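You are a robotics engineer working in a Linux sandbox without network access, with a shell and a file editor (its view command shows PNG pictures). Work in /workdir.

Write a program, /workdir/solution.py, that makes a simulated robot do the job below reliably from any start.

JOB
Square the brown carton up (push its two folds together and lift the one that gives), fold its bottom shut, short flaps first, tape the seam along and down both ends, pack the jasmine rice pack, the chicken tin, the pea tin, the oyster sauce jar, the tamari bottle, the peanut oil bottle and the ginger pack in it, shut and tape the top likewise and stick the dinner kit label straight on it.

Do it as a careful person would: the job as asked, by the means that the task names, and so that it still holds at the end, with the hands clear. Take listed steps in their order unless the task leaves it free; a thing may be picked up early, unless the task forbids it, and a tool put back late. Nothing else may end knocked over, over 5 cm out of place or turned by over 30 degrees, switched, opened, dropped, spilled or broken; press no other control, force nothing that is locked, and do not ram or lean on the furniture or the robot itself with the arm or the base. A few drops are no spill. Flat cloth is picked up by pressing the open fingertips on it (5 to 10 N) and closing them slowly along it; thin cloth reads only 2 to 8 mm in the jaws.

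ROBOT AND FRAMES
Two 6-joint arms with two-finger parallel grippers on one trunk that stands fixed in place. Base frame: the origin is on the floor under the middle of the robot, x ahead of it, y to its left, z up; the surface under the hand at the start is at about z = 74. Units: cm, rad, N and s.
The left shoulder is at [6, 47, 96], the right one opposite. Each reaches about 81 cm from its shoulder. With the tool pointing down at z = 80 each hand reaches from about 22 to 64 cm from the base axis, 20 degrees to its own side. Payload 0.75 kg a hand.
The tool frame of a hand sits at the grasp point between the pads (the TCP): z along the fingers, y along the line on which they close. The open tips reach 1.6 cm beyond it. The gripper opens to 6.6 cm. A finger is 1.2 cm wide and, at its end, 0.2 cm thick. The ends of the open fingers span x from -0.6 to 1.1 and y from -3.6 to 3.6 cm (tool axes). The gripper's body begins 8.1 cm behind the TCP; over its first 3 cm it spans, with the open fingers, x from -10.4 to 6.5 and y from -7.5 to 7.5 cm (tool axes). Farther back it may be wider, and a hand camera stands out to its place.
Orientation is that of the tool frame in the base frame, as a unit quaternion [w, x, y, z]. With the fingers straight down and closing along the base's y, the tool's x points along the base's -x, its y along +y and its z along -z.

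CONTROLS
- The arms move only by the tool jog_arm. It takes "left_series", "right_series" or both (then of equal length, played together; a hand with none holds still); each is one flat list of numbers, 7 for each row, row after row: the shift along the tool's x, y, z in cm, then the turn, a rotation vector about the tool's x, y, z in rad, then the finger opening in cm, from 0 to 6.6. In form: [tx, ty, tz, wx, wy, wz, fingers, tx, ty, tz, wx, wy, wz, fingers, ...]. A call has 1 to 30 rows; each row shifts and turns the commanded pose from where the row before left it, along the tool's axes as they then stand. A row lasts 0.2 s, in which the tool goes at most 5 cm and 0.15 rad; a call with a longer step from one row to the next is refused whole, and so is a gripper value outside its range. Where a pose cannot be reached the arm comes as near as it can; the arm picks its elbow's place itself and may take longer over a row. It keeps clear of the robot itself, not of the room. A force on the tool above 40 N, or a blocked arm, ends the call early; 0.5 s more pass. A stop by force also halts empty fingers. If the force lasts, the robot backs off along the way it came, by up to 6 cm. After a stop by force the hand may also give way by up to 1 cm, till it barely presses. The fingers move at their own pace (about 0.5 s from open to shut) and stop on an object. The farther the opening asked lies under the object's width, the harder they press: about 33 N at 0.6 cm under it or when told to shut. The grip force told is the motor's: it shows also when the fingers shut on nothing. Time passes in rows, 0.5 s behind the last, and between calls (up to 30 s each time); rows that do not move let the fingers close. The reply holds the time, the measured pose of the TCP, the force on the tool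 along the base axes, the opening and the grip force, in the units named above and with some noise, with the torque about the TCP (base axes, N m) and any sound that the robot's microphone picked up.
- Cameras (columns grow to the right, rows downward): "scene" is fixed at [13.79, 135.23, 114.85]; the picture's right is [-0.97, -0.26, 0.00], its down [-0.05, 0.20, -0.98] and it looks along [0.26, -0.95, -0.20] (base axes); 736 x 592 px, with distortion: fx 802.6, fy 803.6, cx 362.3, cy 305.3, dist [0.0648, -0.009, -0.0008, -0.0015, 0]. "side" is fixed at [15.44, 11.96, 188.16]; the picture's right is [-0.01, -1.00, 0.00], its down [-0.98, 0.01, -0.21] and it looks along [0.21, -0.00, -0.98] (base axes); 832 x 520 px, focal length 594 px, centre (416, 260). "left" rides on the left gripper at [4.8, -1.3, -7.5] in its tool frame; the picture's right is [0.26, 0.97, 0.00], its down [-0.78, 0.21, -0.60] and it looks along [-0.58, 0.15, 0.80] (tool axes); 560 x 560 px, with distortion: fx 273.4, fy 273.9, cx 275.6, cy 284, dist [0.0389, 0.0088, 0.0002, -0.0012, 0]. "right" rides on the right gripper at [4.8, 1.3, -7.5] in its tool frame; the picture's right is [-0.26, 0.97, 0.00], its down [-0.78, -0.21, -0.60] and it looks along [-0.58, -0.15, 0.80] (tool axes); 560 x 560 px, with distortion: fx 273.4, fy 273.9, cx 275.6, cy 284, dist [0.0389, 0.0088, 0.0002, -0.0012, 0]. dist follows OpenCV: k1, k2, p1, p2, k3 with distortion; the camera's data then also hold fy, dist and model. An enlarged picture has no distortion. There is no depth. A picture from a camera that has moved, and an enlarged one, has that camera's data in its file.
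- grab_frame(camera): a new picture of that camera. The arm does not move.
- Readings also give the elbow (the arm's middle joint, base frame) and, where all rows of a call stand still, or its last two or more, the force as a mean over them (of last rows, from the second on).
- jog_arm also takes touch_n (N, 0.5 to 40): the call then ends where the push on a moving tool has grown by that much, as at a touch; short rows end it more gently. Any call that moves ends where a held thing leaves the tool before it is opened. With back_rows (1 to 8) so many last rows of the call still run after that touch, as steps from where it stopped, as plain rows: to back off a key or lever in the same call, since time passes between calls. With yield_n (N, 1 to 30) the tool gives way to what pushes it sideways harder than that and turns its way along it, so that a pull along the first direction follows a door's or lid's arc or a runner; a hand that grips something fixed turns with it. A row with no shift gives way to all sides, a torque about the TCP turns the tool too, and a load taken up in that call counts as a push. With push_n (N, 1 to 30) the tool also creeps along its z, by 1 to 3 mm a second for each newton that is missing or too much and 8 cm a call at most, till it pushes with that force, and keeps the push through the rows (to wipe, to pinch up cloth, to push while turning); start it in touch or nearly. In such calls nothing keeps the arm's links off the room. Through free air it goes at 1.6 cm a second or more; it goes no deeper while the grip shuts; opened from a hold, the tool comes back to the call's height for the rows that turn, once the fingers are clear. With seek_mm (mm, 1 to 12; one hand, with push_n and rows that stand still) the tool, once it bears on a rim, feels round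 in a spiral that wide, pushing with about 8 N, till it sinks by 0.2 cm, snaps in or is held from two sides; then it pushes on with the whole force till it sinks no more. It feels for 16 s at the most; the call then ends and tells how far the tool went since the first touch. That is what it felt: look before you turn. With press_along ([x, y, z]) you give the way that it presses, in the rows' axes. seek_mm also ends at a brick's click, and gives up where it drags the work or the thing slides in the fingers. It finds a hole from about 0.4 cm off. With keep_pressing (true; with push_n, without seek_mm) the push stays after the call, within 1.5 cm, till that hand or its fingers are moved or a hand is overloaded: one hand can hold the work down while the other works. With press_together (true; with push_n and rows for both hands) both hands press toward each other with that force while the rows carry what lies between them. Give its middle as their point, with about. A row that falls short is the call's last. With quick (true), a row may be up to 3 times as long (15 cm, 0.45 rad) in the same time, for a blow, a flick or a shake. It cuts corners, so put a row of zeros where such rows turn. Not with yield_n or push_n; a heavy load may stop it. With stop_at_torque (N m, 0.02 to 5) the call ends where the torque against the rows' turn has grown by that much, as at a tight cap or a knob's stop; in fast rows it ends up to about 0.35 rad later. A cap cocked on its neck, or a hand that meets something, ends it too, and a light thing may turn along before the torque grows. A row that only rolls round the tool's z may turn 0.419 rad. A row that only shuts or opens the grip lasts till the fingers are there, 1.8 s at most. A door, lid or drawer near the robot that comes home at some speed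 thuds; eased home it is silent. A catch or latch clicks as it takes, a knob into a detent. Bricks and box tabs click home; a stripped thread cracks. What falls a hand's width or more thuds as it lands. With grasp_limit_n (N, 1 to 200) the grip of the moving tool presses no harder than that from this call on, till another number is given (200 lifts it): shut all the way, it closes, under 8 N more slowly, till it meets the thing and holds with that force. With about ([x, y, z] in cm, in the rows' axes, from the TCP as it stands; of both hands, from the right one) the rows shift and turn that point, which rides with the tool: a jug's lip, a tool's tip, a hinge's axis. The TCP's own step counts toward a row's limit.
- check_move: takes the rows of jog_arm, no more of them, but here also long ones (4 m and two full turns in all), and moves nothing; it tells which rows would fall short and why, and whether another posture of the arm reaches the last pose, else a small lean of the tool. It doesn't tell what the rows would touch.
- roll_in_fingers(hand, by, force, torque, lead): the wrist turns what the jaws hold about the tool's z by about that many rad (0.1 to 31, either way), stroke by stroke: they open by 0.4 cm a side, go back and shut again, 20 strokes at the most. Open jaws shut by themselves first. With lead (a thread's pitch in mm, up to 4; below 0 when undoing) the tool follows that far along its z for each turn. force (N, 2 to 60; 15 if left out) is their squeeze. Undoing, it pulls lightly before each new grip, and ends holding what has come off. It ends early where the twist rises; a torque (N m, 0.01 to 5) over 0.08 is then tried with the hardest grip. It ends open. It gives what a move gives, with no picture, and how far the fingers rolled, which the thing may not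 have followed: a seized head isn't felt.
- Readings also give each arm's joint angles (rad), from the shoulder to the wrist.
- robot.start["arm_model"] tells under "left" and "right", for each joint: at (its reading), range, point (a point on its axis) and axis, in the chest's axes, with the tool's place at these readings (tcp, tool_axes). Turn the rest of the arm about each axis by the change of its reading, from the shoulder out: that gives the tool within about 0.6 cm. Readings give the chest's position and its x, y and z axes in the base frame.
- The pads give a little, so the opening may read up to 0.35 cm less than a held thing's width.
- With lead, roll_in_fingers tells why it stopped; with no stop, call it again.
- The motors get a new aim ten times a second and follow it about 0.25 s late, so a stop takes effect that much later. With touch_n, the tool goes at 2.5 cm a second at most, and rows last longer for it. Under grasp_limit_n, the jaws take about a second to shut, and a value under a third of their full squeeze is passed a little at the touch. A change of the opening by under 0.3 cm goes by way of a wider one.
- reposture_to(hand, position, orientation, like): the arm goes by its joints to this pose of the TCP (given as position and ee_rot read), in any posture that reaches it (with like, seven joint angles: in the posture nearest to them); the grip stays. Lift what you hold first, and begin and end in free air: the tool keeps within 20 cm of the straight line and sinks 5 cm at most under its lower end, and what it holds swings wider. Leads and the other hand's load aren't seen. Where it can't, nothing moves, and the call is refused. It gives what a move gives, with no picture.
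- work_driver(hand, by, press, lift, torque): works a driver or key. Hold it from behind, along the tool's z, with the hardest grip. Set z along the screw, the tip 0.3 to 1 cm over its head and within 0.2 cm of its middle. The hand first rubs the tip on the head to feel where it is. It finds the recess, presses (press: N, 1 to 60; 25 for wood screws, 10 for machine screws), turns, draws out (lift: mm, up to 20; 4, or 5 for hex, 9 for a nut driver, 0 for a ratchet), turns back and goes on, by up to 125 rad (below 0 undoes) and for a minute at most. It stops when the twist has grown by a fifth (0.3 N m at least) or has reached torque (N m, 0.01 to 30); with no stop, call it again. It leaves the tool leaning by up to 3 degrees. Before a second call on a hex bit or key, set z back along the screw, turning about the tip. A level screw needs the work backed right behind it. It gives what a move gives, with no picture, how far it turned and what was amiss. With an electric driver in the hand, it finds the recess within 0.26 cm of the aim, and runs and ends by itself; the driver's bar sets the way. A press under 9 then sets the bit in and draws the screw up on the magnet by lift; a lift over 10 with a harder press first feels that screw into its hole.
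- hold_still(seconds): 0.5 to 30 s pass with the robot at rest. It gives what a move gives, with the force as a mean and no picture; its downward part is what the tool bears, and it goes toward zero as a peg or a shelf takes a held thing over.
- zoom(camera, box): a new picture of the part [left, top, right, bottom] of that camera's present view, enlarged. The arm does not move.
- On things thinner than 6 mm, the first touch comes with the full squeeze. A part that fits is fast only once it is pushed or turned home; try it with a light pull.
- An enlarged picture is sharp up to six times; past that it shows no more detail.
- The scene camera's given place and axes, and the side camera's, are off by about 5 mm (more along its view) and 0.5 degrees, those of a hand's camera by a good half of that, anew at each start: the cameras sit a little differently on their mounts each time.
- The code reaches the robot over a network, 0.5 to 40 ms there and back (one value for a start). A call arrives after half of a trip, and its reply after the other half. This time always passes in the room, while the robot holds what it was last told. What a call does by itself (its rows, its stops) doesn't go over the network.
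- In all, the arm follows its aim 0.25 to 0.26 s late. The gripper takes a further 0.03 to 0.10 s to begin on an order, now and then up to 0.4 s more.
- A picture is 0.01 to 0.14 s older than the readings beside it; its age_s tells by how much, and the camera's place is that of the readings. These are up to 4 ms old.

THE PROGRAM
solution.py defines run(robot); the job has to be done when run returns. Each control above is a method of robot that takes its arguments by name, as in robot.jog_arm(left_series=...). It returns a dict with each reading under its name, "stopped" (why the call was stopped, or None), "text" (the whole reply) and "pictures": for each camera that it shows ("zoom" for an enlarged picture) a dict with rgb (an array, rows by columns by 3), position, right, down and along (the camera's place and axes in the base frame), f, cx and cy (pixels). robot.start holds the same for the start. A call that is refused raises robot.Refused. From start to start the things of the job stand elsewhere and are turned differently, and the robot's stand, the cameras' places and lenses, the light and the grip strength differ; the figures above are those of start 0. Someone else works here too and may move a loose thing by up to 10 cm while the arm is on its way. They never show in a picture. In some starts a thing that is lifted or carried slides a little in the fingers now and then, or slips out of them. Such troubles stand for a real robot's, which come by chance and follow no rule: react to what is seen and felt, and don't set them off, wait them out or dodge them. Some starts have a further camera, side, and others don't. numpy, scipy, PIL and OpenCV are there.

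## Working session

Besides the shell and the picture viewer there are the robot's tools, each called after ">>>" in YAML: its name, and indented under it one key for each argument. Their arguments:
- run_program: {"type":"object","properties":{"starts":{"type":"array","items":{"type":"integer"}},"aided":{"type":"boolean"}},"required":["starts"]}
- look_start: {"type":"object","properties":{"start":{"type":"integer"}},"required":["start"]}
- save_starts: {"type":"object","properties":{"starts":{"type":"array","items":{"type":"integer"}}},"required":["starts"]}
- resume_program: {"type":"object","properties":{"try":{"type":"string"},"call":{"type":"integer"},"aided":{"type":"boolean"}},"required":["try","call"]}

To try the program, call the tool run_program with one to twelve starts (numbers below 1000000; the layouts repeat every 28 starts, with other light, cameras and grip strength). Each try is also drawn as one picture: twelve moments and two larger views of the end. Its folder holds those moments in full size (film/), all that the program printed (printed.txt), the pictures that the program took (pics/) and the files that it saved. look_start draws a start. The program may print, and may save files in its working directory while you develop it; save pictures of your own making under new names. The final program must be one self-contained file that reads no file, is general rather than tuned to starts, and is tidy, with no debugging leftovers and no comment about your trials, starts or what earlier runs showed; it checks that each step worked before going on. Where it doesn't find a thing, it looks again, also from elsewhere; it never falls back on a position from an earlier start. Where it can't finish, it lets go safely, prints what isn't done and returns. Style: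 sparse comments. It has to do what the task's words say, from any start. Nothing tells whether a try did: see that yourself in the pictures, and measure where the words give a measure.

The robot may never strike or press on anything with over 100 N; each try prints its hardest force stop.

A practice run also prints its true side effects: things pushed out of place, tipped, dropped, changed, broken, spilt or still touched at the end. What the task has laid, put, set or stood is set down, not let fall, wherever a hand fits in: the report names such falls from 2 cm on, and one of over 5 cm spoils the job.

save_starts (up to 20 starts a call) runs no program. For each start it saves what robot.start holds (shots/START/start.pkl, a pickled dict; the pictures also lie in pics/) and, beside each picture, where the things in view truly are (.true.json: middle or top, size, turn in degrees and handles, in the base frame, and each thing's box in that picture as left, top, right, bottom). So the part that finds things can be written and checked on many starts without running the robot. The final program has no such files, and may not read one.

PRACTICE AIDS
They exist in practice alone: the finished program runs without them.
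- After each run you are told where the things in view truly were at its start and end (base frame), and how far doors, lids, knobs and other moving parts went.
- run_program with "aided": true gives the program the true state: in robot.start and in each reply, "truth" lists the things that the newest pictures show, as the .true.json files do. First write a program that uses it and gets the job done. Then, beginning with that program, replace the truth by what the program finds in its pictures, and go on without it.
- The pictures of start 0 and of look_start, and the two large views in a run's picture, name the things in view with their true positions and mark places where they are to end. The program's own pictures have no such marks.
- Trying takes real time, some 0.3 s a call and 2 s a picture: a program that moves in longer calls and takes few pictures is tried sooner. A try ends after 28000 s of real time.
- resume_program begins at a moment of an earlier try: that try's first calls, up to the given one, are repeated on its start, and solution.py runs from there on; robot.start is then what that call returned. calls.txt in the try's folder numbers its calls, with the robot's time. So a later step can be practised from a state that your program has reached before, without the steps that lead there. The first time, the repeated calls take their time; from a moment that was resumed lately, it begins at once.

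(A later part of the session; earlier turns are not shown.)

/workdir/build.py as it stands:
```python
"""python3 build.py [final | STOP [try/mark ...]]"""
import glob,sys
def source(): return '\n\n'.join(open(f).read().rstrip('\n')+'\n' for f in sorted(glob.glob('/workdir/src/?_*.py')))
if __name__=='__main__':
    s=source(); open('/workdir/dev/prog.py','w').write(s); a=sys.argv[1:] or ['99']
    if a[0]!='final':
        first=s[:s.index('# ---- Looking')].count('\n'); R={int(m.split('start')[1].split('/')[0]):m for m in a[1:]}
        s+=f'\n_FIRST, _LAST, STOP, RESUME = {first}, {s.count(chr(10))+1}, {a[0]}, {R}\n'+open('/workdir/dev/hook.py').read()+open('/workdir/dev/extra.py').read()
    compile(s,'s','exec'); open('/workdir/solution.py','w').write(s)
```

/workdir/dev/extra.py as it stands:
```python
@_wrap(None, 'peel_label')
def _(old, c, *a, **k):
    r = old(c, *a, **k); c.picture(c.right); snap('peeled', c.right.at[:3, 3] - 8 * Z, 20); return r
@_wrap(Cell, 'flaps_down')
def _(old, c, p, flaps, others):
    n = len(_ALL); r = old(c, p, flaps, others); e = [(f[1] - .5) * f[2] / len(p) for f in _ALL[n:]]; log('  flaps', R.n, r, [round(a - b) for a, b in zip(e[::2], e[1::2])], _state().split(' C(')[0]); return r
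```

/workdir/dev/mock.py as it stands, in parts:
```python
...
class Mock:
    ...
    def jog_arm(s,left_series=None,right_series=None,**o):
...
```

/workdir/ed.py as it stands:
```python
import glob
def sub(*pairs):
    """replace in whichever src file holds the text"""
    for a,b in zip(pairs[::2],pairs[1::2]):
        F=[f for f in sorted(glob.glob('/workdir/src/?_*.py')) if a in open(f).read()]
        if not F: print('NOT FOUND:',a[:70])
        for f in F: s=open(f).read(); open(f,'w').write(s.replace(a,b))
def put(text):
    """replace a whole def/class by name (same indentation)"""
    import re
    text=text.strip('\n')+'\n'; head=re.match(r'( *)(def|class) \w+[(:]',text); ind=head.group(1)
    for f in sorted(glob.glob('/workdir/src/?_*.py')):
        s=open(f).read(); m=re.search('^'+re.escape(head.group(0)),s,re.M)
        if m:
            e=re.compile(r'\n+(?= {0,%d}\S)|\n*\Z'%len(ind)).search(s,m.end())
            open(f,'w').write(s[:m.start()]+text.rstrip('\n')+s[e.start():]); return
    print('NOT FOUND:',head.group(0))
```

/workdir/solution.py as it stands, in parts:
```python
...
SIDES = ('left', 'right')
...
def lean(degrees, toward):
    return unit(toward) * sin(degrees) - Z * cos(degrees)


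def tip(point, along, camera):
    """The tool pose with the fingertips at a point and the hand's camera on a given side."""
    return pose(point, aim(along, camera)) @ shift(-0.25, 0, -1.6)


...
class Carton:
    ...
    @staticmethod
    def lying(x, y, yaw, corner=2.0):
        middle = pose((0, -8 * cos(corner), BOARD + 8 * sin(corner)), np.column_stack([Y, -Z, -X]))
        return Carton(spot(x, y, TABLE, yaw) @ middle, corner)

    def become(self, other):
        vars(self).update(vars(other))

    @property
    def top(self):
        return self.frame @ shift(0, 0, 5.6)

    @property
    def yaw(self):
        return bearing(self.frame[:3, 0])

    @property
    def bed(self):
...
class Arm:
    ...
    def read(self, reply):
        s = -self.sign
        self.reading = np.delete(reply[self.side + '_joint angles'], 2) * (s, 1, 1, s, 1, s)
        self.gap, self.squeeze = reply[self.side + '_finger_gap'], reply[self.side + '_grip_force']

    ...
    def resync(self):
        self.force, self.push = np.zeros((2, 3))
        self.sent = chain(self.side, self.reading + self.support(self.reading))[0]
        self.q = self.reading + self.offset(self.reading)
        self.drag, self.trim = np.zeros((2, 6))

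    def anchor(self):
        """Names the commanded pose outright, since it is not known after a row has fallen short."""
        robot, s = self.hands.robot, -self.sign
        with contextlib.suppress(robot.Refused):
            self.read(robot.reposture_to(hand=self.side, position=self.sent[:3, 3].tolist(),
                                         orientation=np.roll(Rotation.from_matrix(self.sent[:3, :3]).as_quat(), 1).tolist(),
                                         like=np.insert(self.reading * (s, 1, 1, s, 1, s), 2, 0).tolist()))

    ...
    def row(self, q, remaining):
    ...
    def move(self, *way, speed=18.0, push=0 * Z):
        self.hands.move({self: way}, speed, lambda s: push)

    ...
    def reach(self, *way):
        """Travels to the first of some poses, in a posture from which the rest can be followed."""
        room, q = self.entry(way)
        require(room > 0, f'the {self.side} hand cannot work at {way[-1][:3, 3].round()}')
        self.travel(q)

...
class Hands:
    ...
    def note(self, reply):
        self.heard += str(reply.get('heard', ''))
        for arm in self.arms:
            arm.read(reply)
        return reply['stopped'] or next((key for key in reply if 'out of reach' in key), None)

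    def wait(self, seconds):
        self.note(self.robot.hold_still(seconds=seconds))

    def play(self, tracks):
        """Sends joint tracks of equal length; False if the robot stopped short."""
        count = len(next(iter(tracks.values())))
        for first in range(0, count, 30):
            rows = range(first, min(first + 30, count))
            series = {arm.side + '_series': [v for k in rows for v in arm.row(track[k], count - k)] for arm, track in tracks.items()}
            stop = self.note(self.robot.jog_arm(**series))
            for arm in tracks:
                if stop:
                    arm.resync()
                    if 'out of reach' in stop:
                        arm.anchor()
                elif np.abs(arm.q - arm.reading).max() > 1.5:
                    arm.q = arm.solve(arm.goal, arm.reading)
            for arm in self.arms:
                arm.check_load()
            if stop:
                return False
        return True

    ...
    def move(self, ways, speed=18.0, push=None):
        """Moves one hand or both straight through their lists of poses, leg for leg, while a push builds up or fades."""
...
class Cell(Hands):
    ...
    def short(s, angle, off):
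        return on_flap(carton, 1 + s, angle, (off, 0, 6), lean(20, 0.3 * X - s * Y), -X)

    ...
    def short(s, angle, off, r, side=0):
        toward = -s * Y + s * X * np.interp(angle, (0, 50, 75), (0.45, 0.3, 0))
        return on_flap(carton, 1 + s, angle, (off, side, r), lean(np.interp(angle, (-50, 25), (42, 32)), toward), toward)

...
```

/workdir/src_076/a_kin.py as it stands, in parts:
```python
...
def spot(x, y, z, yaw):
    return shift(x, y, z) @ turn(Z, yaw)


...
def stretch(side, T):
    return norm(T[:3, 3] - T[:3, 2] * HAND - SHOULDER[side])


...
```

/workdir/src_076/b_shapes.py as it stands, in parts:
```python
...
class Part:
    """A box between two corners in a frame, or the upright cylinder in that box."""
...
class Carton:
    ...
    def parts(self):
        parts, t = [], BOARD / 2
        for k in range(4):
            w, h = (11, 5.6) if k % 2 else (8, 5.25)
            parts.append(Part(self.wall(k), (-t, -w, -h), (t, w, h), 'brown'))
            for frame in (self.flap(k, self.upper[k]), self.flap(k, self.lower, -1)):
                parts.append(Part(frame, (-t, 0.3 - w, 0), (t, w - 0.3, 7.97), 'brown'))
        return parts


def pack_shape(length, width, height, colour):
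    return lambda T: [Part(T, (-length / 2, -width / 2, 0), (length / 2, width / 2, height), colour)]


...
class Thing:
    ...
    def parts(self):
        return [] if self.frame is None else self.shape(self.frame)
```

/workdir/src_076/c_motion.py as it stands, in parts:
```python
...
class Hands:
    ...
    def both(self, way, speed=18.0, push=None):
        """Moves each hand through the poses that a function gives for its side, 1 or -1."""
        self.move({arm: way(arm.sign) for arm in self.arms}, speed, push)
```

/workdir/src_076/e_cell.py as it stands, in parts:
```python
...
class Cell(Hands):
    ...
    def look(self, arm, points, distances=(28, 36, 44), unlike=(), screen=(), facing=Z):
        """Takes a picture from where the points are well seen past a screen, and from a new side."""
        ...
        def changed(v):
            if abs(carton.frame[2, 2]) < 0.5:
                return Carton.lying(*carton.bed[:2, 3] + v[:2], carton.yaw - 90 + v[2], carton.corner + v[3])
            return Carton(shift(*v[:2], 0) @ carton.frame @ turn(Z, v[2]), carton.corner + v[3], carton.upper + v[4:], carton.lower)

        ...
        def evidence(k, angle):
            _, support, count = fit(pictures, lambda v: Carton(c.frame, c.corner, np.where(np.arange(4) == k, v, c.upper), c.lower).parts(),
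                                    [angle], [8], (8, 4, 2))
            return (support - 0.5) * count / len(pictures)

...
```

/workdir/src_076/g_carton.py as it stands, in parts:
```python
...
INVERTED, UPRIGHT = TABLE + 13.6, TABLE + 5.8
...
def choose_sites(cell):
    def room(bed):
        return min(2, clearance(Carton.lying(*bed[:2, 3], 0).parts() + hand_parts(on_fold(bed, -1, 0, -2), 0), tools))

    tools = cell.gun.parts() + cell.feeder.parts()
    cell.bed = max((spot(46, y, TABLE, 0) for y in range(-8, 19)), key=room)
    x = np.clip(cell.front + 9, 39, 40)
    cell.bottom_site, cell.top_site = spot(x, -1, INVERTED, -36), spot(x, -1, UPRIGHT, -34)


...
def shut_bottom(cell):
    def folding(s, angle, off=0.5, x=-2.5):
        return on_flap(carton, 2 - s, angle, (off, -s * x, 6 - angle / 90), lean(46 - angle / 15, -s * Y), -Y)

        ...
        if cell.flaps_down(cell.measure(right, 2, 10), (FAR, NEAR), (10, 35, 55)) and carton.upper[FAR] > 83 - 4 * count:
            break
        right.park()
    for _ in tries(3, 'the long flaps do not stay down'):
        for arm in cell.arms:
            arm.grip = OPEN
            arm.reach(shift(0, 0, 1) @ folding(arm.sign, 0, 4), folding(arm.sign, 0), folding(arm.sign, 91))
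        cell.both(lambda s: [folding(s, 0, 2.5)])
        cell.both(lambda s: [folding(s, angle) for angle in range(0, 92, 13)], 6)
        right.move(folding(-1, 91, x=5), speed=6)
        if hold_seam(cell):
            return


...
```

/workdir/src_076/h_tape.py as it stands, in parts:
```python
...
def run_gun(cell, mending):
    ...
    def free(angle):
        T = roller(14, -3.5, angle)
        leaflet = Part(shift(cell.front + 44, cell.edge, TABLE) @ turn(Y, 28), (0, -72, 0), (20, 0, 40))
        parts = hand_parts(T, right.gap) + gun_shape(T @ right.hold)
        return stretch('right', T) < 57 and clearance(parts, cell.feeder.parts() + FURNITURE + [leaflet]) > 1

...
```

```bash
cd /workdir; cat > /tmp/e1.py <<'E'
from ed import *
sub('''        """Names the commanded pose outright, since it is not known after a row has fallen short."""
        robot, s = self.hands.robot, -self.sign
''','''        """Names the commanded pose outright, since it is not known after a stop."""
        robot, s = self.hands.robot, -self.sign
        self.resync()
''',
'''    @property
    def goal(self):''','''    def renew(self):
        """Takes up pose and push again, which a stop of the other hand lets go too."""
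        q, push = self.q, self.push
        self.anchor()
        self.push = push
        self.hands.send({self: [q] * 4})

    @property
    def goal(self):''',
'''    def play(self, tracks):
        """Sends joint tracks of equal length; False if the robot stopped short."""
        count = len(next(iter(tracks.values())))
        for first in range(0, count, 30):
            rows = range(first, min(first + 30, count))
            series = {arm.side + '_series': [v for k in rows for v in arm.row(track[k], count - k)] for arm, track in tracks.items()}
            stop = self.note(self.robot.jog_arm(**series))
            for arm in tracks:
                if stop:
                    arm.resync()
                    if 'out of reach' in stop:
                        arm.anchor()
''','''    def send(self, tracks):
        series = {arm.side + '_series': [v for k, q in enumerate(track[:30]) for v in arm.row(q, len(track) - k)]
                  for arm, track in tracks.items()}
        return self.note(self.robot.jog_arm(**series))

    def play(self, tracks):
        """Sends joint tracks of equal length; False if the robot stopped short."""
        for first in range(0, max(map(len, tracks.values())), 30):
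            stop = self.send({arm: track[first:] for arm, track in tracks.items()})
            for arm in self.arms:
                if stop and arm in tracks:
                    arm.anchor()
                elif stop:
                    arm.renew()
''')
E
PYTHONPATH=. python3 /tmp/e1.py; python3 build.py final; cat >> solution.py <<'E'

def run(robot):
    last={}
    class W:
        start=robot.start; Refused=robot.Refused
        def __getattr__(s,n):
            def f(**k):
                try: r=getattr(robot,n)(**k)
                except robot.Refused as e: print('refused',e); raise
                print(n,r['time'],r['stopped'] and r['stopped'][:50],*[(r[a+'_position'],np.round(r[a+'_contact_force']).tolist()) for a in SIDES]); return r
            return f
    h=Hands(W()); l,r=h.arms
    l.grip=0; l.reach(tip((14,20,90),-Z,-X)); l.move(tip((14,20,84),-Z,-X),speed=4); l.move(l.goal,push=-8*Z)
    print('anchor right'); r.anchor(); h.wait(1)
    r.grip=0; r.reach(tip((14,-20,90),-Z,-X)); print('lag',r.lag); print('stop'); h.note(h.robot.jog_arm(right_series=[0,0,1,0,0,0,0]*16)); h.wait(1); l.renew(); r.anchor(); h.wait(1)
    r.move(tip((14,-20,90),-Z,-X)); l.move(tip((14,20,90),-Z,-X)); print(l.lag,r.lag)
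E
```

```text
(no output)
```

```bash
cd /workdir; python3 - <<'E'
s=open('solution.py').read()
s=s.replace("h=Hands(W());","c=np.array(next(t for t in robot.start['truth'] if t['name']=='brown carton')['centre']); print(c); h=Hands(W());")
s=s.replace("tip((14,20,90),-Z,-X)","tip(c+(0,6,18),lean(20,-Y),Y)").replace("tip((14,20,84),-Z,-X)","tip(c+(0,6,0.5),lean(20,-Y),Y)").replace("tip((14,-20,90),-Z,-X)","tip(c+(0,-16,8),lean(10,Y),-Y)")
open('solution.py','w').write(s)
E
```

```text
(no output)
```

>>> run_program:
  starts: [0]
  aided: true

```text
start 0: the program ran to its end; ended at 26 s after 14 calls; force stops 1, the hardest at 40 N; side effects: none; picture: runs/077_start0/film.png
truly, at the start (base frame, cm): brown carton middle [46.1, 5.3, 74.2], turned -102.0 degrees; jasmine rice pack middle [48.2, 43.9, 78.4], turned 143.0 degrees; brown carton inside top [41.2, 6.3, 82.3], turned -102.0 degrees; chicken tin middle [65.9, 17.1, 77.0], turned 174.0 degrees; pea tin middle [61.0, 39.0, 77.7], turned -65.0 degrees; oyster sauce jar middle [46.7, 30.9, 77.3], turned 89.0 degrees; tamari bottle middle [32.0, 35.0, 78.5], turned 75.0 degrees; peanut oil bottle middle [53.4, 33.2, 78.0], turned -109.0 degrees; ginger pack middle [60.7, 28.2, 77.0], turned -103.0 degrees; dinner kit label middle [69.3, -31.4, 81.5], turned -110.0 degrees; brown carton back bottom flap middle [33.3, -8.4, 75.1], turned to 0.0 degrees (shut 90.0, open 0.0); brown carton right bottom flap middle [33.1, -11.4, 74.5], turned to -0.0 degrees (shut 90.0, open 0.0); brown carton back wall middle [42.8, -10.4, 75.1], turned to 178.0 degrees (shut 90.0, open 0.0); brown carton front bottom flap middle [36.6, 7.3, 74.2], turned to 0.0 degrees (shut 90.0, open 0.0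); brown carton left bottom flap middle [37.7, 10.2, 74.8], turned to 0.0 degrees (shut 90.0, open 0.0); brown carton back top flap middle [52.2, -12.3, 75.1], turned to 0.0 degrees (shut 90.0, open 0.0)
truly, at the end (base frame, cm): brown carton middle [46.2, 5.4, 74.2], turned -102.0 degrees; jasmine rice pack middle [48.2, 43.9, 78.4], turned 143.0 degrees; brown carton inside top [41.3, 6.4, 82.3], turned -102.0 degrees; chicken tin middle [65.9, 17.1, 77.0], turned 174.0 degrees; pea tin middle [61.0, 39.0, 77.7], turned -65.0 degrees; oyster sauce jar middle [46.7, 30.9, 77.3], turned 89.0 degrees; tamari bottle middle [32.0, 35.0, 78.5], turned 75.0 degrees; peanut oil bottle middle [53.4, 33.2, 78.0], turned -109.0 degrees; ginger pack middle [60.7, 28.2, 77.0], turned -103.0 degrees; dinner kit label middle [69.3, -31.4, 81.5], turned -110.0 degrees; brown carton back wall middle [43.0, -10.3, 75.1], turned to 178.0 degrees (shut 90.0, open 0.0); brown carton back top flap middle [52.4, -12.2, 75.1], turned to 0.0 degrees (shut 90.0, open 0.0); brown carton back bottom flap middle [33.5, -8.4, 75.1], turned to 0.0 degrees (shut 90.0, open 0.0); brown carton right bottom flap middle [33.3, -11.4, 74.5], turned to -0.0 degrees (shut 90.0, open 0.0); brown carton left wall middle [46.8, 8.3, 74.8], turned to 2.0 degrees (shut 90.0, open 0.0); brown carton front top flap middle [55.6, 3.5, 74.2], turned to 0.1 degrees (shut 90.0, open 0.0)
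truly, parts that move: brown carton back bottom flap turns from 90 (shut) to 0 (open) degrees: 0 at the start, 0 to 0 on the way, 0 at the end; brown carton right bottom flap turns from 90 (shut) to 0 (open) degrees: -0 at the start, -0 to -0 on the way, -0 at the end; brown carton back wall turns from 90 (shut) to 0 (open) degrees: 178 at the start, 178 to 178 on the way, 178 at the end; brown carton front bottom flap turns from 90 (shut) to 0 (open) degrees: 0 at the start, 0 to 0.1 on the way, 0.1 at the end; brown carton left bottom flap turns from 90 (shut) to 0 (open) degrees: 0 at the start, 0 to 0 on the way, 0 at the end; brown carton back top flap turns from 90 (shut) to 0 (open) degrees: 0 at the start, 0 to 0 on the way, 0 at the end; brown carton left wall turns from 90 (shut) to 0 (open) degrees: 2 at the start, 2 to 2 on the way, 2 at the end; brown carton left top flap turns from 90 (shut) to 0 (open) degrees: 0 at the start, 0 to 0 on the way, 0 at the end
[46.1  5.3 74.2]
jog_arm 3.2 None ([46.16, 11.5, 93.87], [-10.0, 7.0, -1.0]) ([34.82, -6.35, 99.22], [1.0, 1.0, 1.0])
jog_arm 8.1 None ([45.93, 11.57, 76.5], [-2.0, 3.0, 7.0]) ([34.81, -6.35, 99.21], [0.0, -0.0, 0.0])
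jog_arm 9.2 None ([45.94, 11.58, 76.46], [-1.0, -0.0, 18.0]) ([34.8, -6.35, 99.21], [-0.0, 1.0, 0.0])
anchor right
reposture_to 10.0 None ([45.94, 11.58, 76.45], [-1.0, 1.0, 20.0]) ([34.81, -6.37, 99.21], [-2.0, -2.0, -1.0])
hold_still 11.5 None ([45.95, 11.58, 76.45], [-2.0, 0.0, 20.0]) ([34.81, -6.36, 99.24], [-1.0, -1.0, -2.0])
jog_arm 14.6 None ([45.95, 11.58, 76.45], [-2.0, 1.0, 20.0]) ([46.13, -10.66, 84.11], [2.0, 3.0, 4.0])
lag [0.03092947 0.08473017 0.28493295]
stop
jog_arm 17.5 stopped in row 12 (right hand): the force on the t ([45.95, 11.67, 76.46], [-4.0, 3.0, 6.0]) ([47.01, -8.68, 76.68], [2.0, 2.0, -2.0])
hold_still 19.0 None ([45.97, 11.66, 76.49], [-1.0, 2.0, 2.0]) ([47.0, -8.7, 76.67], [2.0, 3.0, 0.0])
reposture_to 19.7 None ([45.98, 11.65, 76.5], [-2.0, 2.0, 0.0]) ([46.99, -8.71, 76.67], [2.0, 4.0, 0.0])
jog_arm 21.1 None ([46.07, 11.61, 76.43], [-10.0, 7.0, 19.0]) ([46.99, -8.72, 76.67], [2.0, 2.0, -0.0])
reposture_to 21.8 None ([46.07, 11.61, 76.43], [-9.0, 7.0, 18.0]) ([46.95, -8.8, 76.72], [-4.0, -4.0, -1.0])
hold_still 23.3 None ([46.08, 11.61, 76.43], [-8.0, 6.0, 18.0]) ([47.0, -8.71, 76.68], [5.0, 4.0, -0.0])
jog_arm 24.4 None ([46.08, 11.6, 76.43], [-8.0, 7.0, 18.0]) ([46.15, -10.99, 83.29], [10.0, 10.0, -3.0])
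jog_arm 25.9 None ([46.13, 11.55, 93.6], [-1.0, 1.0, -5.0]) ([46.13, -11.08, 83.29], [10.0, 9.0, -3.0])
[ 0.04253831 -0.09052879 -0.1704347 ] [-0.02139984 -0.36334322 -0.54674939]
```

```bash
cd /workdir; for d in runs/076*; do echo -n "${d##*start}: "; grep "  flaps" $d/log.txt | sed -E 's/  flaps [0-9]+ //; s/\] .*/]/' | tr '\n' ' '; echo; done; cat src/e_cell.py
```

```text
28: True [-38, -19, -13, -23, -17, -12] True [-29, -36, -19, -15, 7, -4] 
30: True [-39, -16, -10, -22, -20, -13] True [-27, -33, -19, -12, -5, -3] True [-15, -17, -17, -12, -19, -16, -14, -9] True [-17, -18, -14, -6, -13, -10] 
31: True [-39, -23, -12, -24, -17, -12] True [-28, -37, -20, -11, -4, -5] True [-17, -19, -19, -15, -19, -18, -18, -10] True [-23, -22, -17, -13, -14, -11] 
32: True [-38, -24, -13, -27, -15, -13] True [-29, -33, -16, -18, -6, -6] True [-18, -18, -20, -15, -19, -18, -16, -9] True [-20, -19, -15, -20, -10, -11] 
33: True [-29, -21, -11, -26, -17, -11] True [-25, -33, -20, -9, -3, -4] 
34: True [-31, -20, -11, -24, -17, -10] True [-25, -32, -12, -15, -5, -4] True [-13, -13, -15, -14, -16, -16, -15, -8] True [-16, -15, -13, -19, -13, -8] 
35: True [-35, -17, -13, -21, -20, -15] True [-4, -5, -7, -10, -5, -5] True [-8, -8, -6, -6, -20, -19, -21, -9] True [-15, -15, -15, -16, -16, -11] 
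36: True [-32, -18, -12, -24, -18, -11] True [-30, -34, -17, -21, -4, -5] True [-15, -18, -17, -15, -19, -17, -18, -10] True [-21, -20, -14, -14, -13, -9] 
37: True [-31, -23, -11, -18, -17, -10] True [-2, -1, -3, -11, 1, -3] True [-16, -18, -18, -12, -17, -19, -19, -10] True [-17, -18, -15, -12, -15, -11] 
44: True [-33, -23, -12, -19, -17, -13] True [-22, -25, -12, -18, -5, -3] 
46: True [-37, -25, -13, -25, -21, -15] True [0, -4, -4, -13, -7, -7] True [-14, -15, -14, -12, -21, -21, -19, -9] True [-16, -16, -14, -20, -14, -11] 
48: True [-33, -22, -12, -26, -15, -12] False [-25, -30, -15, -16, 16] True [-5, -11, -6, -5, -12, -12] 
# ---- Looking ----

# Likely sizes of the joints' offsets, of their give under weight and of the camera mount's errors.
ERROR_SPREAD = [1, 1, 1, 2, 2, 4] + [1e-3, 0.1, 0.2, 0.5, 0.5, 1e-3] + [0.3] * 6
OVERVIEW = (((40, 36, 120), (62, 34)), ((24, 38, 116), (34, 36)), ((30, 20, 118), (42, 14)), ((42, 22, 114), (64, 14)))
FOUND = 0.1


def gaze(arm, eye, target, camera):
    return pose(eye, aim(target - eye, camera) @ rot(0.25 * Y)) @ pose(-MOUNT[arm.side][:3, 3])


def step_at(profile):
    """The index at which a profile rises from low to high."""
    return np.argmin(np.cumsum(profile - np.mean(np.quantile(profile, (0.03, 0.8)))))


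class Cell(Hands):
    """The robot with what it knows of the table."""

    def __init__(self, robot):
        super().__init__(robot)
        *self.groceries, self.gun, self.feeder = self.things = [Thing(name) for name in SHAPES]
        self.carton, self.unseen = None, [UNSEEN]
        self.front, self.edge = 18, 66
        self.bed = self.bottom_site = self.top_site = self.gun_rest = None

    def loose(self, *without):
        return [part for thing in self.things + [self.carton] if thing and thing not in without for part in thing.parts()]

    def obstacles(self, arm):
        return super().obstacles(arm) + OUTSKIRTS + self.unseen + self.loose(arm.held)

    def picture(self, arm):
        self.wait(0.5)
        other = self.other(arm)
        data = self.robot.grab_frame(camera=arm.side)['pictures'][arm.side]
        return Picture(data, arm, arm_parts(other.side, other.q, other.gap))

    def viewpoints(self, arm, target, distances):
        for azimuth, tilt, roll, distance in itertools.product(range(0, 360, 30), (8, 25, 40, 55), range(10, 360, 45), distances):
            T = gaze(arm, target - distance * lean(tilt, heading(azimuth)), target, heading(roll))
            for q in postures(arm.side, T)[:1]:
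                if ease(q) > 0.2 and q[4] > 0.35 and abs(q[3]) < 1.4 and abs(q[5]) < 2.2 and abs(q[0]) < 1.4:
                    yield q

    def look(self, arm, points, distances=(28, 36, 44), unlike=(), screen=(), facing=Z):
        """Takes a picture from where the points are well seen past a screen, and from a new side."""
        def merit(q):
            place = chain(arm.side, q)[0] @ MOUNT[arm.side]
            eye, (x, y, z) = place[:3, 3], apply(inv(place), points).T
            seen = (np.abs(x) < 0.9 * z) & (np.abs(y + 0.4 * z) < 0.5 * z) & (cast(hiding, eye, unit(points - eye))[1] > norm(points - eye))
            novelty = min([0.6] + [norm(unit(eye - target) - unit(p.place[:3, 3] - target)) for p in unlike])
            return seen.mean() + novelty + min(0.6, unit(eye - target) @ facing) - 0.04 * np.abs(q - arm.q).sum() - 0.004 * norm(eye - target)

        target, obstacles = points.mean(0), self.obstacles(arm)
        hiding = self.other(arm).parts(self.other(arm).q) + list(screen)
        arm.grip = arm.grip if arm.held else OPEN
        for q in sorted(self.viewpoints(arm, target, distances), key=merit, reverse=True):
            if clearance(arm.parts(q), obstacles) > 3:
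                arm.travel(q)
                return self.picture(arm)
        raise Trouble(f'the {arm.side} hand gets no view of {target.round()}')

    def overview(self, arm):
        pictures = []
        for eye, (x, y) in OVERVIEW:
            eye = vec(*eye) * (1, arm.sign, 1)
            arm.travel(arm.solve(gaze(arm, eye, vec(x, y * arm.sign, TABLE), SHOULDER[arm.side] - eye)))
            pictures.append(self.picture(arm))
        arm.park()
        return pictures

    def tour(self, arm, target):
        """Pictures of a place from postures that differ as much as they can."""
        obstacles = self.obstacles(arm)
        options = np.array([q for q in self.viewpoints(arm, target, (36, 46)) if clearance(arm.parts(q), obstacles) > 3])
        require(len(options), f'the {arm.side} hand gets no view of the carton')
        chosen, pictures = [arm.q], []
        for _ in range(7):
            chosen.append(options[np.min([norm((options - q) * (2, 1.5, 1.5, 1, 1, 0.7)) for q in chosen], 0).argmax()])
        for q in sorted(chosen[1:], key=lambda q: q[5]):
            arm.travel(q)
            pictures.append(self.picture(arm))
        arm.park()
        return pictures

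    def calibrate(self):
        """Finds the flat carton, and the arms' errors from the way it looks from many postures."""
        def errors(arm, values):
            return values[:18] if arm is self.left else values[18:36]

        pictures = self.overview(self.left) + self.overview(self.right)
        bed, _ = search(pictures, lambda T: [Part(T, (-13.5, -27, 0), (13.5, 11, 1), 'brown')], range(-48, 49, 12),
                        lambda points: (np.abs(points[:, 0] - 42) < 13) & (np.abs(points[:, 1]) < 31))
        for arm in self.arms:
            pictures += self.tour(arm, apply(bed, (0, -8, 0)))
        values, support, _ = fit(pictures, lambda v: Carton.lying(*v[36:]).parts(), [0] * 36 + [*bed[:2, 3], bearing(bed[:3, 0])],
                                 2 * ERROR_SPREAD + [3, 3, 5], (16, 8, 4, 2, 1.2), lambda p, v: p.placed(errors(p.arm, v)))
        require(support > 0.6, 'the flat carton is not clearly seen')
        self.carton = Carton.lying(*values[36:])
        for arm in self.arms:
            arm.q = arm.q - arm.offset(arm.q) + arm.offset(arm.q, errors(arm, values))
            arm.errors = errors(arm, values)
        for picture in pictures:
            picture.place = picture.placed(picture.arm.errors)
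        return pictures

    def find_edges(self, pictures):
        xs, ys = np.arange(17, 45, 0.5), np.arange(70, 15, -0.5)
        rows = np.array([[(x, y, TABLE) for y in range(-44, 30, 2)] for x in xs])
        columns = np.array([[(x, y, TABLE) for x in range(33, 70)] for y in ys])
        self.front, self.edge = (line[step_at(np.quantile(colour_map(pictures, grid, ['white'], 0), 0.7, 1))]
                                 for line, grid in ((xs, rows), (ys, columns)))

    def locate(self, thing, pictures):
        def allowed(points):
            return (points[:, 0] > self.front) & (points[:, 1] < self.edge + 1)

        frame, quality = search(pictures, thing.shape, thing.yaws, allowed)
        for side in thing.sides if thing in self.groceries and thing.frame is not None else []:
            other, rating = search(pictures, lambda T: thing.shape(T @ side), thing.fallen_yaws, allowed)
            if 0.85 * rating > quality:
                frame, quality = other @ side, 0.85 * rating
        if quality > FOUND:
            thing.frame, thing.lost = frame, False
        return quality > FOUND

    def find(self, thing, arms, pictures=()):
        """Looks for a thing where it last was, then all over the table."""
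        pictures = list(pictures)
        places = [vec(x, y, TABLE + 3) for y in (48, 25, 0, -25, -45) for x in (62, 38)][::1 if thing in self.groceries else -1]
        for place in ([] if thing.frame is None else 2 * [thing.frame[:3, 3] + 3 * Z]) + 2 * places:
            arm = min(arms, key=lambda arm: norm(SHOULDER[arm.side] - place))
            if norm(SHOULDER[arm.side] - place) < 85:
                around = place + [9 * heading(a) for a in range(0, 360, 60)]
                pictures.append(self.look(arm, around, unlike=pictures, screen=self.carton.parts()))
                if len(pictures) > 1 and self.locate(thing, pictures):
                    return
        raise Trouble(f'the {thing.name} is not to be seen')

    def sight(self, thing, arm):
        """Checks a thing's place from where the hand is; returns how far off it was."""
        before = thing.frame
        frame, support = refine([self.picture(arm)], thing.shape, before, (12, 5, 2))
        if support < 0.27:
            self.find(thing, [arm])
            return np.inf
        thing.frame = frame
        return np.dot(apart(before, frame), (1, 0 if thing.round and not thing.fallen else 5))

    def measure(self, arm, corner=2, flaps=6):
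        """Measures the carton anew, given how far its corners and upper flaps may have turned."""
        def changed(v):
            if abs(carton.frame[2, 2]) < 0.5:
                return Carton.lying(*carton.bed[:2, 3] + v[:2], carton.yaw - 90 + v[2], carton.corner + v[3])
            return Carton(shift(*v[:2], 0) @ carton.frame @ turn(Z, v[2]), carton.corner + v[3], carton.upper + v[4:], carton.lower)

        carton, pictures, guess = self.carton, [], np.zeros(8)
        for _ in tries(3, 'the carton does not look as it should'):
            points = np.array([part.frame[:3, 3] for part in changed(guess).parts()])
            pictures.append(self.look(arm, points.mean(0) + 1.4 * (points - points.mean(0)), (34, 42, 50), pictures))
            if len(pictures) > 1:
                shifts = [vec(x, y, a, *guess[3:]) for x in range(-12, 13, 2) for y in range(-12, 13, 2) for a in range(-30, 31, 10)]
                parts = [part.moved(inv(carton.frame)) for part in carton.parts()]
                guess = shifts[likeness(pictures, parts, [changed(v).frame for v in shifts], 300).argmax()]
            fits = [fit(pictures, lambda v: changed(v).parts(), guess - flatter * np.eye(8)[3], [2, 2, 6, corner] + 4 * [flaps], (14, 7, 3, 1.5))
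                    for flatter in np.arange(0, 3.6 * corner, 14)]
            values, support, _ = max(fits, key=lambda result: result[1])
            if support > 0.5:
                carton.become(changed(values))
                return pictures

    def flaps_down(self, pictures, flaps, others):
        """Whether some upper flaps look more like lying level than like standing at other angles."""
        def evidence(k, angle):
            _, support, count = fit(pictures, lambda v: Carton(c.frame, c.corner, np.where(np.arange(4) == k, v, c.upper), c.lower).parts(),
                                    [angle], [8], (8, 4, 2))
            return (support - 0.5) * count / len(pictures)

        c = self.carton
        return all(evidence(k, angle) < evidence(k, 90) + (5, 11)[k % 2] for k in flaps for angle in others)


def survey(cell):
    for arm in cell.arms:
        arm.park()
    pictures = cell.calibrate()
    cell.find_edges(pictures)
    for thing in cell.things:
        if not cell.locate(thing, pictures):
            cell.find(thing, cell.arms, pictures)
    cell.unseen = []
    choose_sites(cell)
```

```bash
cd /workdir; cat > /tmp/e2.py <<'E'
from ed import *
sub('''        cell.both(lambda s: [folding(s, angle) for angle in range(0, 92, 13)], 6)
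        right.move(folding(-1, 91, x=5), speed=6)
''','''        cell.both(lambda s: [folding(s, angle) for angle in range(0, 86 + 7 * s, 13)], 6)
        left.move(left.goal, push=-4 * Z)
        right.move(folding(-1, 78, x=5), folding(-1, 91, x=5), speed=6)
''',
'spot(x, -1, INVERTED, -36), spot(x, -1, UPRIGHT, -34)','spot(x, -2, INVERTED, -42), spot(x, -1, UPRIGHT, -41)',
"stretch('right', T) < 57 and","stretch('right', T) < 50 and",
'''        c = self.carton
        return all(evidence(k, angle) < evidence(k, 90) + (5, 11)[k % 2] for k in flaps for angle in others)
''','''        def level():
            return all(evidence(k, angle) < evidence(k, 90) + (5, 11)[k % 2] for k in flaps for angle in others)

        c = self.carton
        if level():
            return True
        pictures.append(self.look(pictures[0].arm, c.outline(), (34, 42, 50), pictures))
        return level()
''',
'''            points = np.array([part.frame[:3, 3] for part in changed(guess).parts()])
            pictures.append(self.look(arm, points.mean(0) + 1.4 * (points - points.mean(0)), (34, 42, 50), pictures))
''','''            pictures.append(self.look(arm, changed(guess).outline(), (34, 42, 50), pictures))
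''',
'''                parts.append(Part(frame, (-t, 0.3 - w, 0), (t, w - 0.3, 7.97), 'brown'))
        return parts
''','''                parts.append(Part(frame, (-t, 0.3 - w, 0), (t, w - 0.3, 7.97), 'brown'))
        return parts

    def outline(self):
        points = np.array([part.frame[:3, 3] for part in self.parts()])
        return points.mean(0) + 1.4 * (points - points.mean(0))
''')
E
PYTHONPATH=. python3 /tmp/e2.py; python3 build.py; cat src/f_groceries.py; sed -n '170,260p' src/b_shapes.py
```

```text
# ---- Groceries ----

SLOTS = ((-7, -2.1, 0), (6.3, 3.1, 0), (7, -3.4, 0), (1.6, -0.6, 0), (-7.3, 3.8, 0), (-0.9, -5, 0), (-1.3, 4.6, 90))


def slot(cell, thing, carton):
    x, y, yaw = SLOTS[cell.groceries.index(thing)]
    return carton.frame @ spot(x, y, -5.1, yaw)


def holds(arm, thing, frame, obstacles, slack=2, rise=5):
    """For each tilt and width of grip, the room that it leaves round a thing and the best tool pose."""
    best = {}
    for tilt, azimuth in itertools.product(range(0, 90 if thing.fallen else 41, 8), range(0, 360, 10 if thing.round else 90)):
        T = frame @ turn(Z, azimuth) @ tip((0.8 * sin(tilt), 0, thing.height - thing.bite), lean(tilt, X), -X)
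        width = thing.head[1 - azimuth // 90 % 2]
        spare = 59.7 - max(stretch(arm.side, shift(0, 0, z) @ T) for z in (0, rise))
        for q in postures(arm.side, T)[:1] if spare > 0 else []:
            gap = clearance(hand_parts(T, min(OPEN, width + slack)), obstacles + FURNITURE) + 0.5
            room = min(2, spare, gap, 10 * ease(q), 10 * q[4] - 2, 1.5 * (OPEN - width)) - tilt / 200 - abs(q[5]) / 20
            if room > best.get((tilt, width), [-1])[0]:
                best[tilt, width] = room, T
    return best


def common(here, there):
    """The room, the width and the two tool poses of the best grip that suits two places."""
    options = [(min(here[key][0], there[key][0]), key[1], here[key][1], there[key][1]) for key in here if key in there]
    return max(options, key=lambda option: option[0], default=(-1, None, None, None))


def straddle(arm, thing, grasp):
    """Lowers the open fingers round a grocery, a little to one side if a finger comes down on it."""
    for aside in (0, 0.5, -1):
        thing.frame = pose(aside * arm.goal[:3, 1]) @ thing.frame
        arm.move(shift(0, 0, 2.4) @ thing.frame @ grasp, thing.frame @ grasp, speed=5)
        if arm.lag[2] < 0.7:
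            return


def pick(cell, arm, thing, there):
    """Takes a grocery up in a grip that suits its destination; returns the tool pose for that."""
    for _ in tries(5, f'the {thing.name} does not stay in its place'):
        room, width, T, end = common(holds(arm, thing, thing.frame, cell.loose(thing)), there)
        require(room > -0.3, f'the {thing.name} cannot be grasped')
        grasp, hover = inv(thing.frame) @ T, shift(0, 0, 2) @ T @ shift(0, 0, -7)
        arm.grip = OPEN
        arm.reach(arm.within_reach(hover), shift(0, 0, 3) @ T, T)
        if cell.sight(thing, arm) < 1.5:
            arm.move(shift(0, 0, 5) @ thing.frame @ grasp, shift(0, 0, 3) @ thing.frame @ grasp, speed=12)
            if cell.sight(thing, arm) < 1:
                arm.grip = min(OPEN, width + 2)
                arm.correct()
                straddle(arm, thing, grasp)
                require(arm.clasp(width), f'the fingers missed the {thing.name}')
                arm.carry(thing, 1.2)
                end = end @ pose(arm.lag @ arm.goal[:3, :3] * (1, 0, 1))
                arm.slide(0, 0, 5, speed=10)
                return end


def place(arm, T, rise):
    """Sets a grocery down, a little to one side if it meets something on the way."""
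    def lower(T):
        arm.move(shift(0, 0, rise - 2) @ T, speed=8)
        arm.correct()
        for z in np.linspace(rise - 2, 0.15, rise // 2)[1:]:
            arm.move(shift(0, 0, z) @ T, speed=7)
            if arm.lag[2] > 1.1:
                break
        return z + arm.lag[2] < 1.8

    arm.reach(shift(0, 0, rise) @ T, T)
    for count in tries(5, f'the {arm.held.name} cannot be set down'):
        aside = bool(count) * heading(bearing(T[:3, 0]) + (0, 0, 180, 90, 270)[count])
        if lower(pose(aside) @ T):
            break
        arm.move(shift(0, 0, rise) @ T, speed=10)
    arm.carry()
    arm.fingers(arm.gap + 0.9)
    arm.slide(0, 0, rise, speed=10)


def slot_holds(cell, thing, carton):
    earlier = cell.groceries[:cell.groceries.index(thing)]
    inside = [part for other in earlier for part in other.shape(slot(cell, other, carton))]
    options = holds(cell.left, thing, slot(cell, thing, carton), carton.parts() + inside, 0.7, 13)
    most = common(options, options)[0]
    return {key: (room + max(0, 1.1 - most), T) for key, (room, T) in options.items() if room > min(0.5, most - 0.35)}


def free_spots(cell, thing, avoid, rest):
    """Places on the table for a grocery, from the left edge inward."""
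    others, rated, foot = cell.loose(thing, cell.carton), [], thing.parts()[0]
    radius = thing.height / 2 if rest[2, 2] < 0.5 else foot.half[0] if foot.curved else 0.9 * norm(foot.half[:2])
    for x, y in itertools.product(np.arange(cell.front + 4.5, 62, 1.5), np.arange(min(cell.edge - 4, 54), -15, -1.5)):
        body = [drum(shift(x, y, TABLE), radius, 0, thing.height, None)]
        gap = clearance(body, others)
        if gap > 1.3 and clearance(body, avoid) > 0:
            rated.append((2 * min(gap, 2.5) + y / 3 - x / 12, x, y))
    return [shift(x, y, TABLE) for _, x, y in sorted(rated, reverse=True)]


def set_aside(cell, arm, thing, avoid, onward=None, rest=np.eye(4)):
    """Puts a grocery on a free spot from which the left hand can take it on; False if there is none."""
    obstacles = cell.loose(thing)
    here = holds(arm, thing, thing.frame, obstacles)
    spots = free_spots(cell, thing, avoid, rest)
    for need in (0.8, 0):
        for ground in spots if common(here, here)[0] > need else []:
            outward = bearing(ground[:3, 3] - SHOULDER['left'])
            for frame in [ground @ turn(Z, outward + yaw) @ rest for yaw in ((0,) if thing.round else (0, 45, 90, -45))]:
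                there = holds(arm, thing, frame, obstacles)
                later = there if arm is cell.left else holds(cell.left, thing, frame, obstacles)
                if min(common(here, there)[0], common(later, onward or later)[0]) > need:
                    cell.other(arm).park()
                    place(arm, pick(cell, arm, thing, there), 5)
                    return True
    return False


def make_handy(cell, thing, carton, avoid):
    """Moves a grocery that is in the way or cannot be packed from where it stands; False while that is still so."""
    onward = slot_holds(cell, thing, carton)
    if clearance(thing.parts(), avoid) > 0 and common(holds(cell.left, thing, thing.frame, cell.loose(thing)), onward)[0] > 0.45:
        return True
    return set_aside(cell, cell.left, thing, avoid, onward)


def hand_over(cell, thing):
    here = holds(cell.left, thing, thing.frame, [])
    return common(here, here)[0] <= 0 and set_aside(cell, cell.right, thing, cell.carton.parts())


def stand_again(cell, thing):
    """Stands a fallen grocery up, if need be after laying it where that can be done."""
    for _ in range(3):
        if thing.fallen:
            moves = itertools.product((np.eye(4), *thing.sides), cell.arms)
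            require(any(set_aside(cell, arm, thing, cell.carton.parts(), None, rest) for rest, arm in moves), f'the {thing.name} lies out of reach')


def pack(cell, thing):
    cell.right.park()
    cell.measure(cell.left, 1, 8)
    if not make_handy(cell, thing, cell.carton, cell.carton.parts()):
        hand_over(cell, thing)
        raise Trouble(f'the {thing.name} stands out of reach')
    place(cell.left, pick(cell, cell.left, thing, slot_holds(cell, thing, cell.carton)), 13)
            Part(T, (-15.35, -2.7, 1.6), (-2, -0.7, 4.2), 'red'), drum(T @ shift(14.1, -5, 0), 1.25, 0.3, 5.5, 'black')]


def tape_shape(T):
    """The tape on the gun, from the roll to the roller."""
    roller = T @ spot(14.1, -5, 0, -12)
    return [gun_shape(T)[0], drum(roller, 1.3, 0.5, 5.3, 'amber'), Part(roller, (-9, -1.3, 0.5), (0, 0, 5.3), 'amber')]


def label_shape(T):
    return [Part(T, (-5.7, -3.8, -0.02), (2.5, 3.8, 0.02), 'white'), Part(T, (2.5, -3.8, -0.02), (5.7, 3.8, 0.02), 'red')]


def feeder_shape(T):
    return label_shape(T @ shift(0, 0, 7.5)) + [Part(T, (-2.3, -5.9, 0), (8.6, 5.9, 7.2), 'black')]


SHAPES = {
    'jasmine rice pack': pack_shape(5.6, 4, 8.8, 'rust'),
    'chicken tin': round_shape((2.7, 5.75, 'yellow'), (2.7, 6, 'metal')),
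    'pea tin': round_shape((2.7, 7.15, 'green'), (2.7, 7.4, 'metal')),
    'oyster sauce jar': round_shape((2.3, 3.8, 'blue'), (2.1, 5.1, 'sauce'), (2, 6.6, 'blue')),
    'tamari bottle': round_shape((2, 4.9, 'red'), (1.9, 6, 'sauce'), (1, 7.4, 'sauce'), (1.1, 9, 'red')),
    'peanut oil bottle': round_shape((1.8, 4.3, 'black'), (1.7, 5.3, 'amber'), (1, 6.4, 'amber'), (1.1, 8, 'black')),
    'ginger pack': pack_shape(4.4, 3, 6, 'purple'),
    'tape gun': gun_shape,
    'label feeder': feeder_shape}


class Thing:
    """Something loose, with its frame under its foot."""

    def __init__(self, name):
        self.name, self.frame, self.lost = name, None, False
        parts = self.shape(np.eye(4))
        self.height, self.head = parts[-1].frame[2, 3] + parts[-1].half[2], 2 * parts[-1].half[:2]
        self.round, self.bite = all(part.curved for part in parts), 1.9 if len(parts) < 3 else 1.45
        self.yaws = [0] if self.round else range(0, 180, 30) if len(parts) == 1 else range(0, 360, 15)
        self.fallen_yaws = range(-110, 70 if len(parts) < 3 else 250, 20)
        self.sides = [shift(self.height / 2, 0, parts[0].half[k]) @ turn(Y, -90) @ turn(Z, 90 * k) for k in range(2 - self.round)]

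    @property
    def fallen(self):
        return self.frame is not None and self.frame[2, 2] < 0.5

    def shape(self, frame):
        return SHAPES[self.name](frame)

    def parts(self):
        return [] if self.frame is None else self.shape(self.frame)
```

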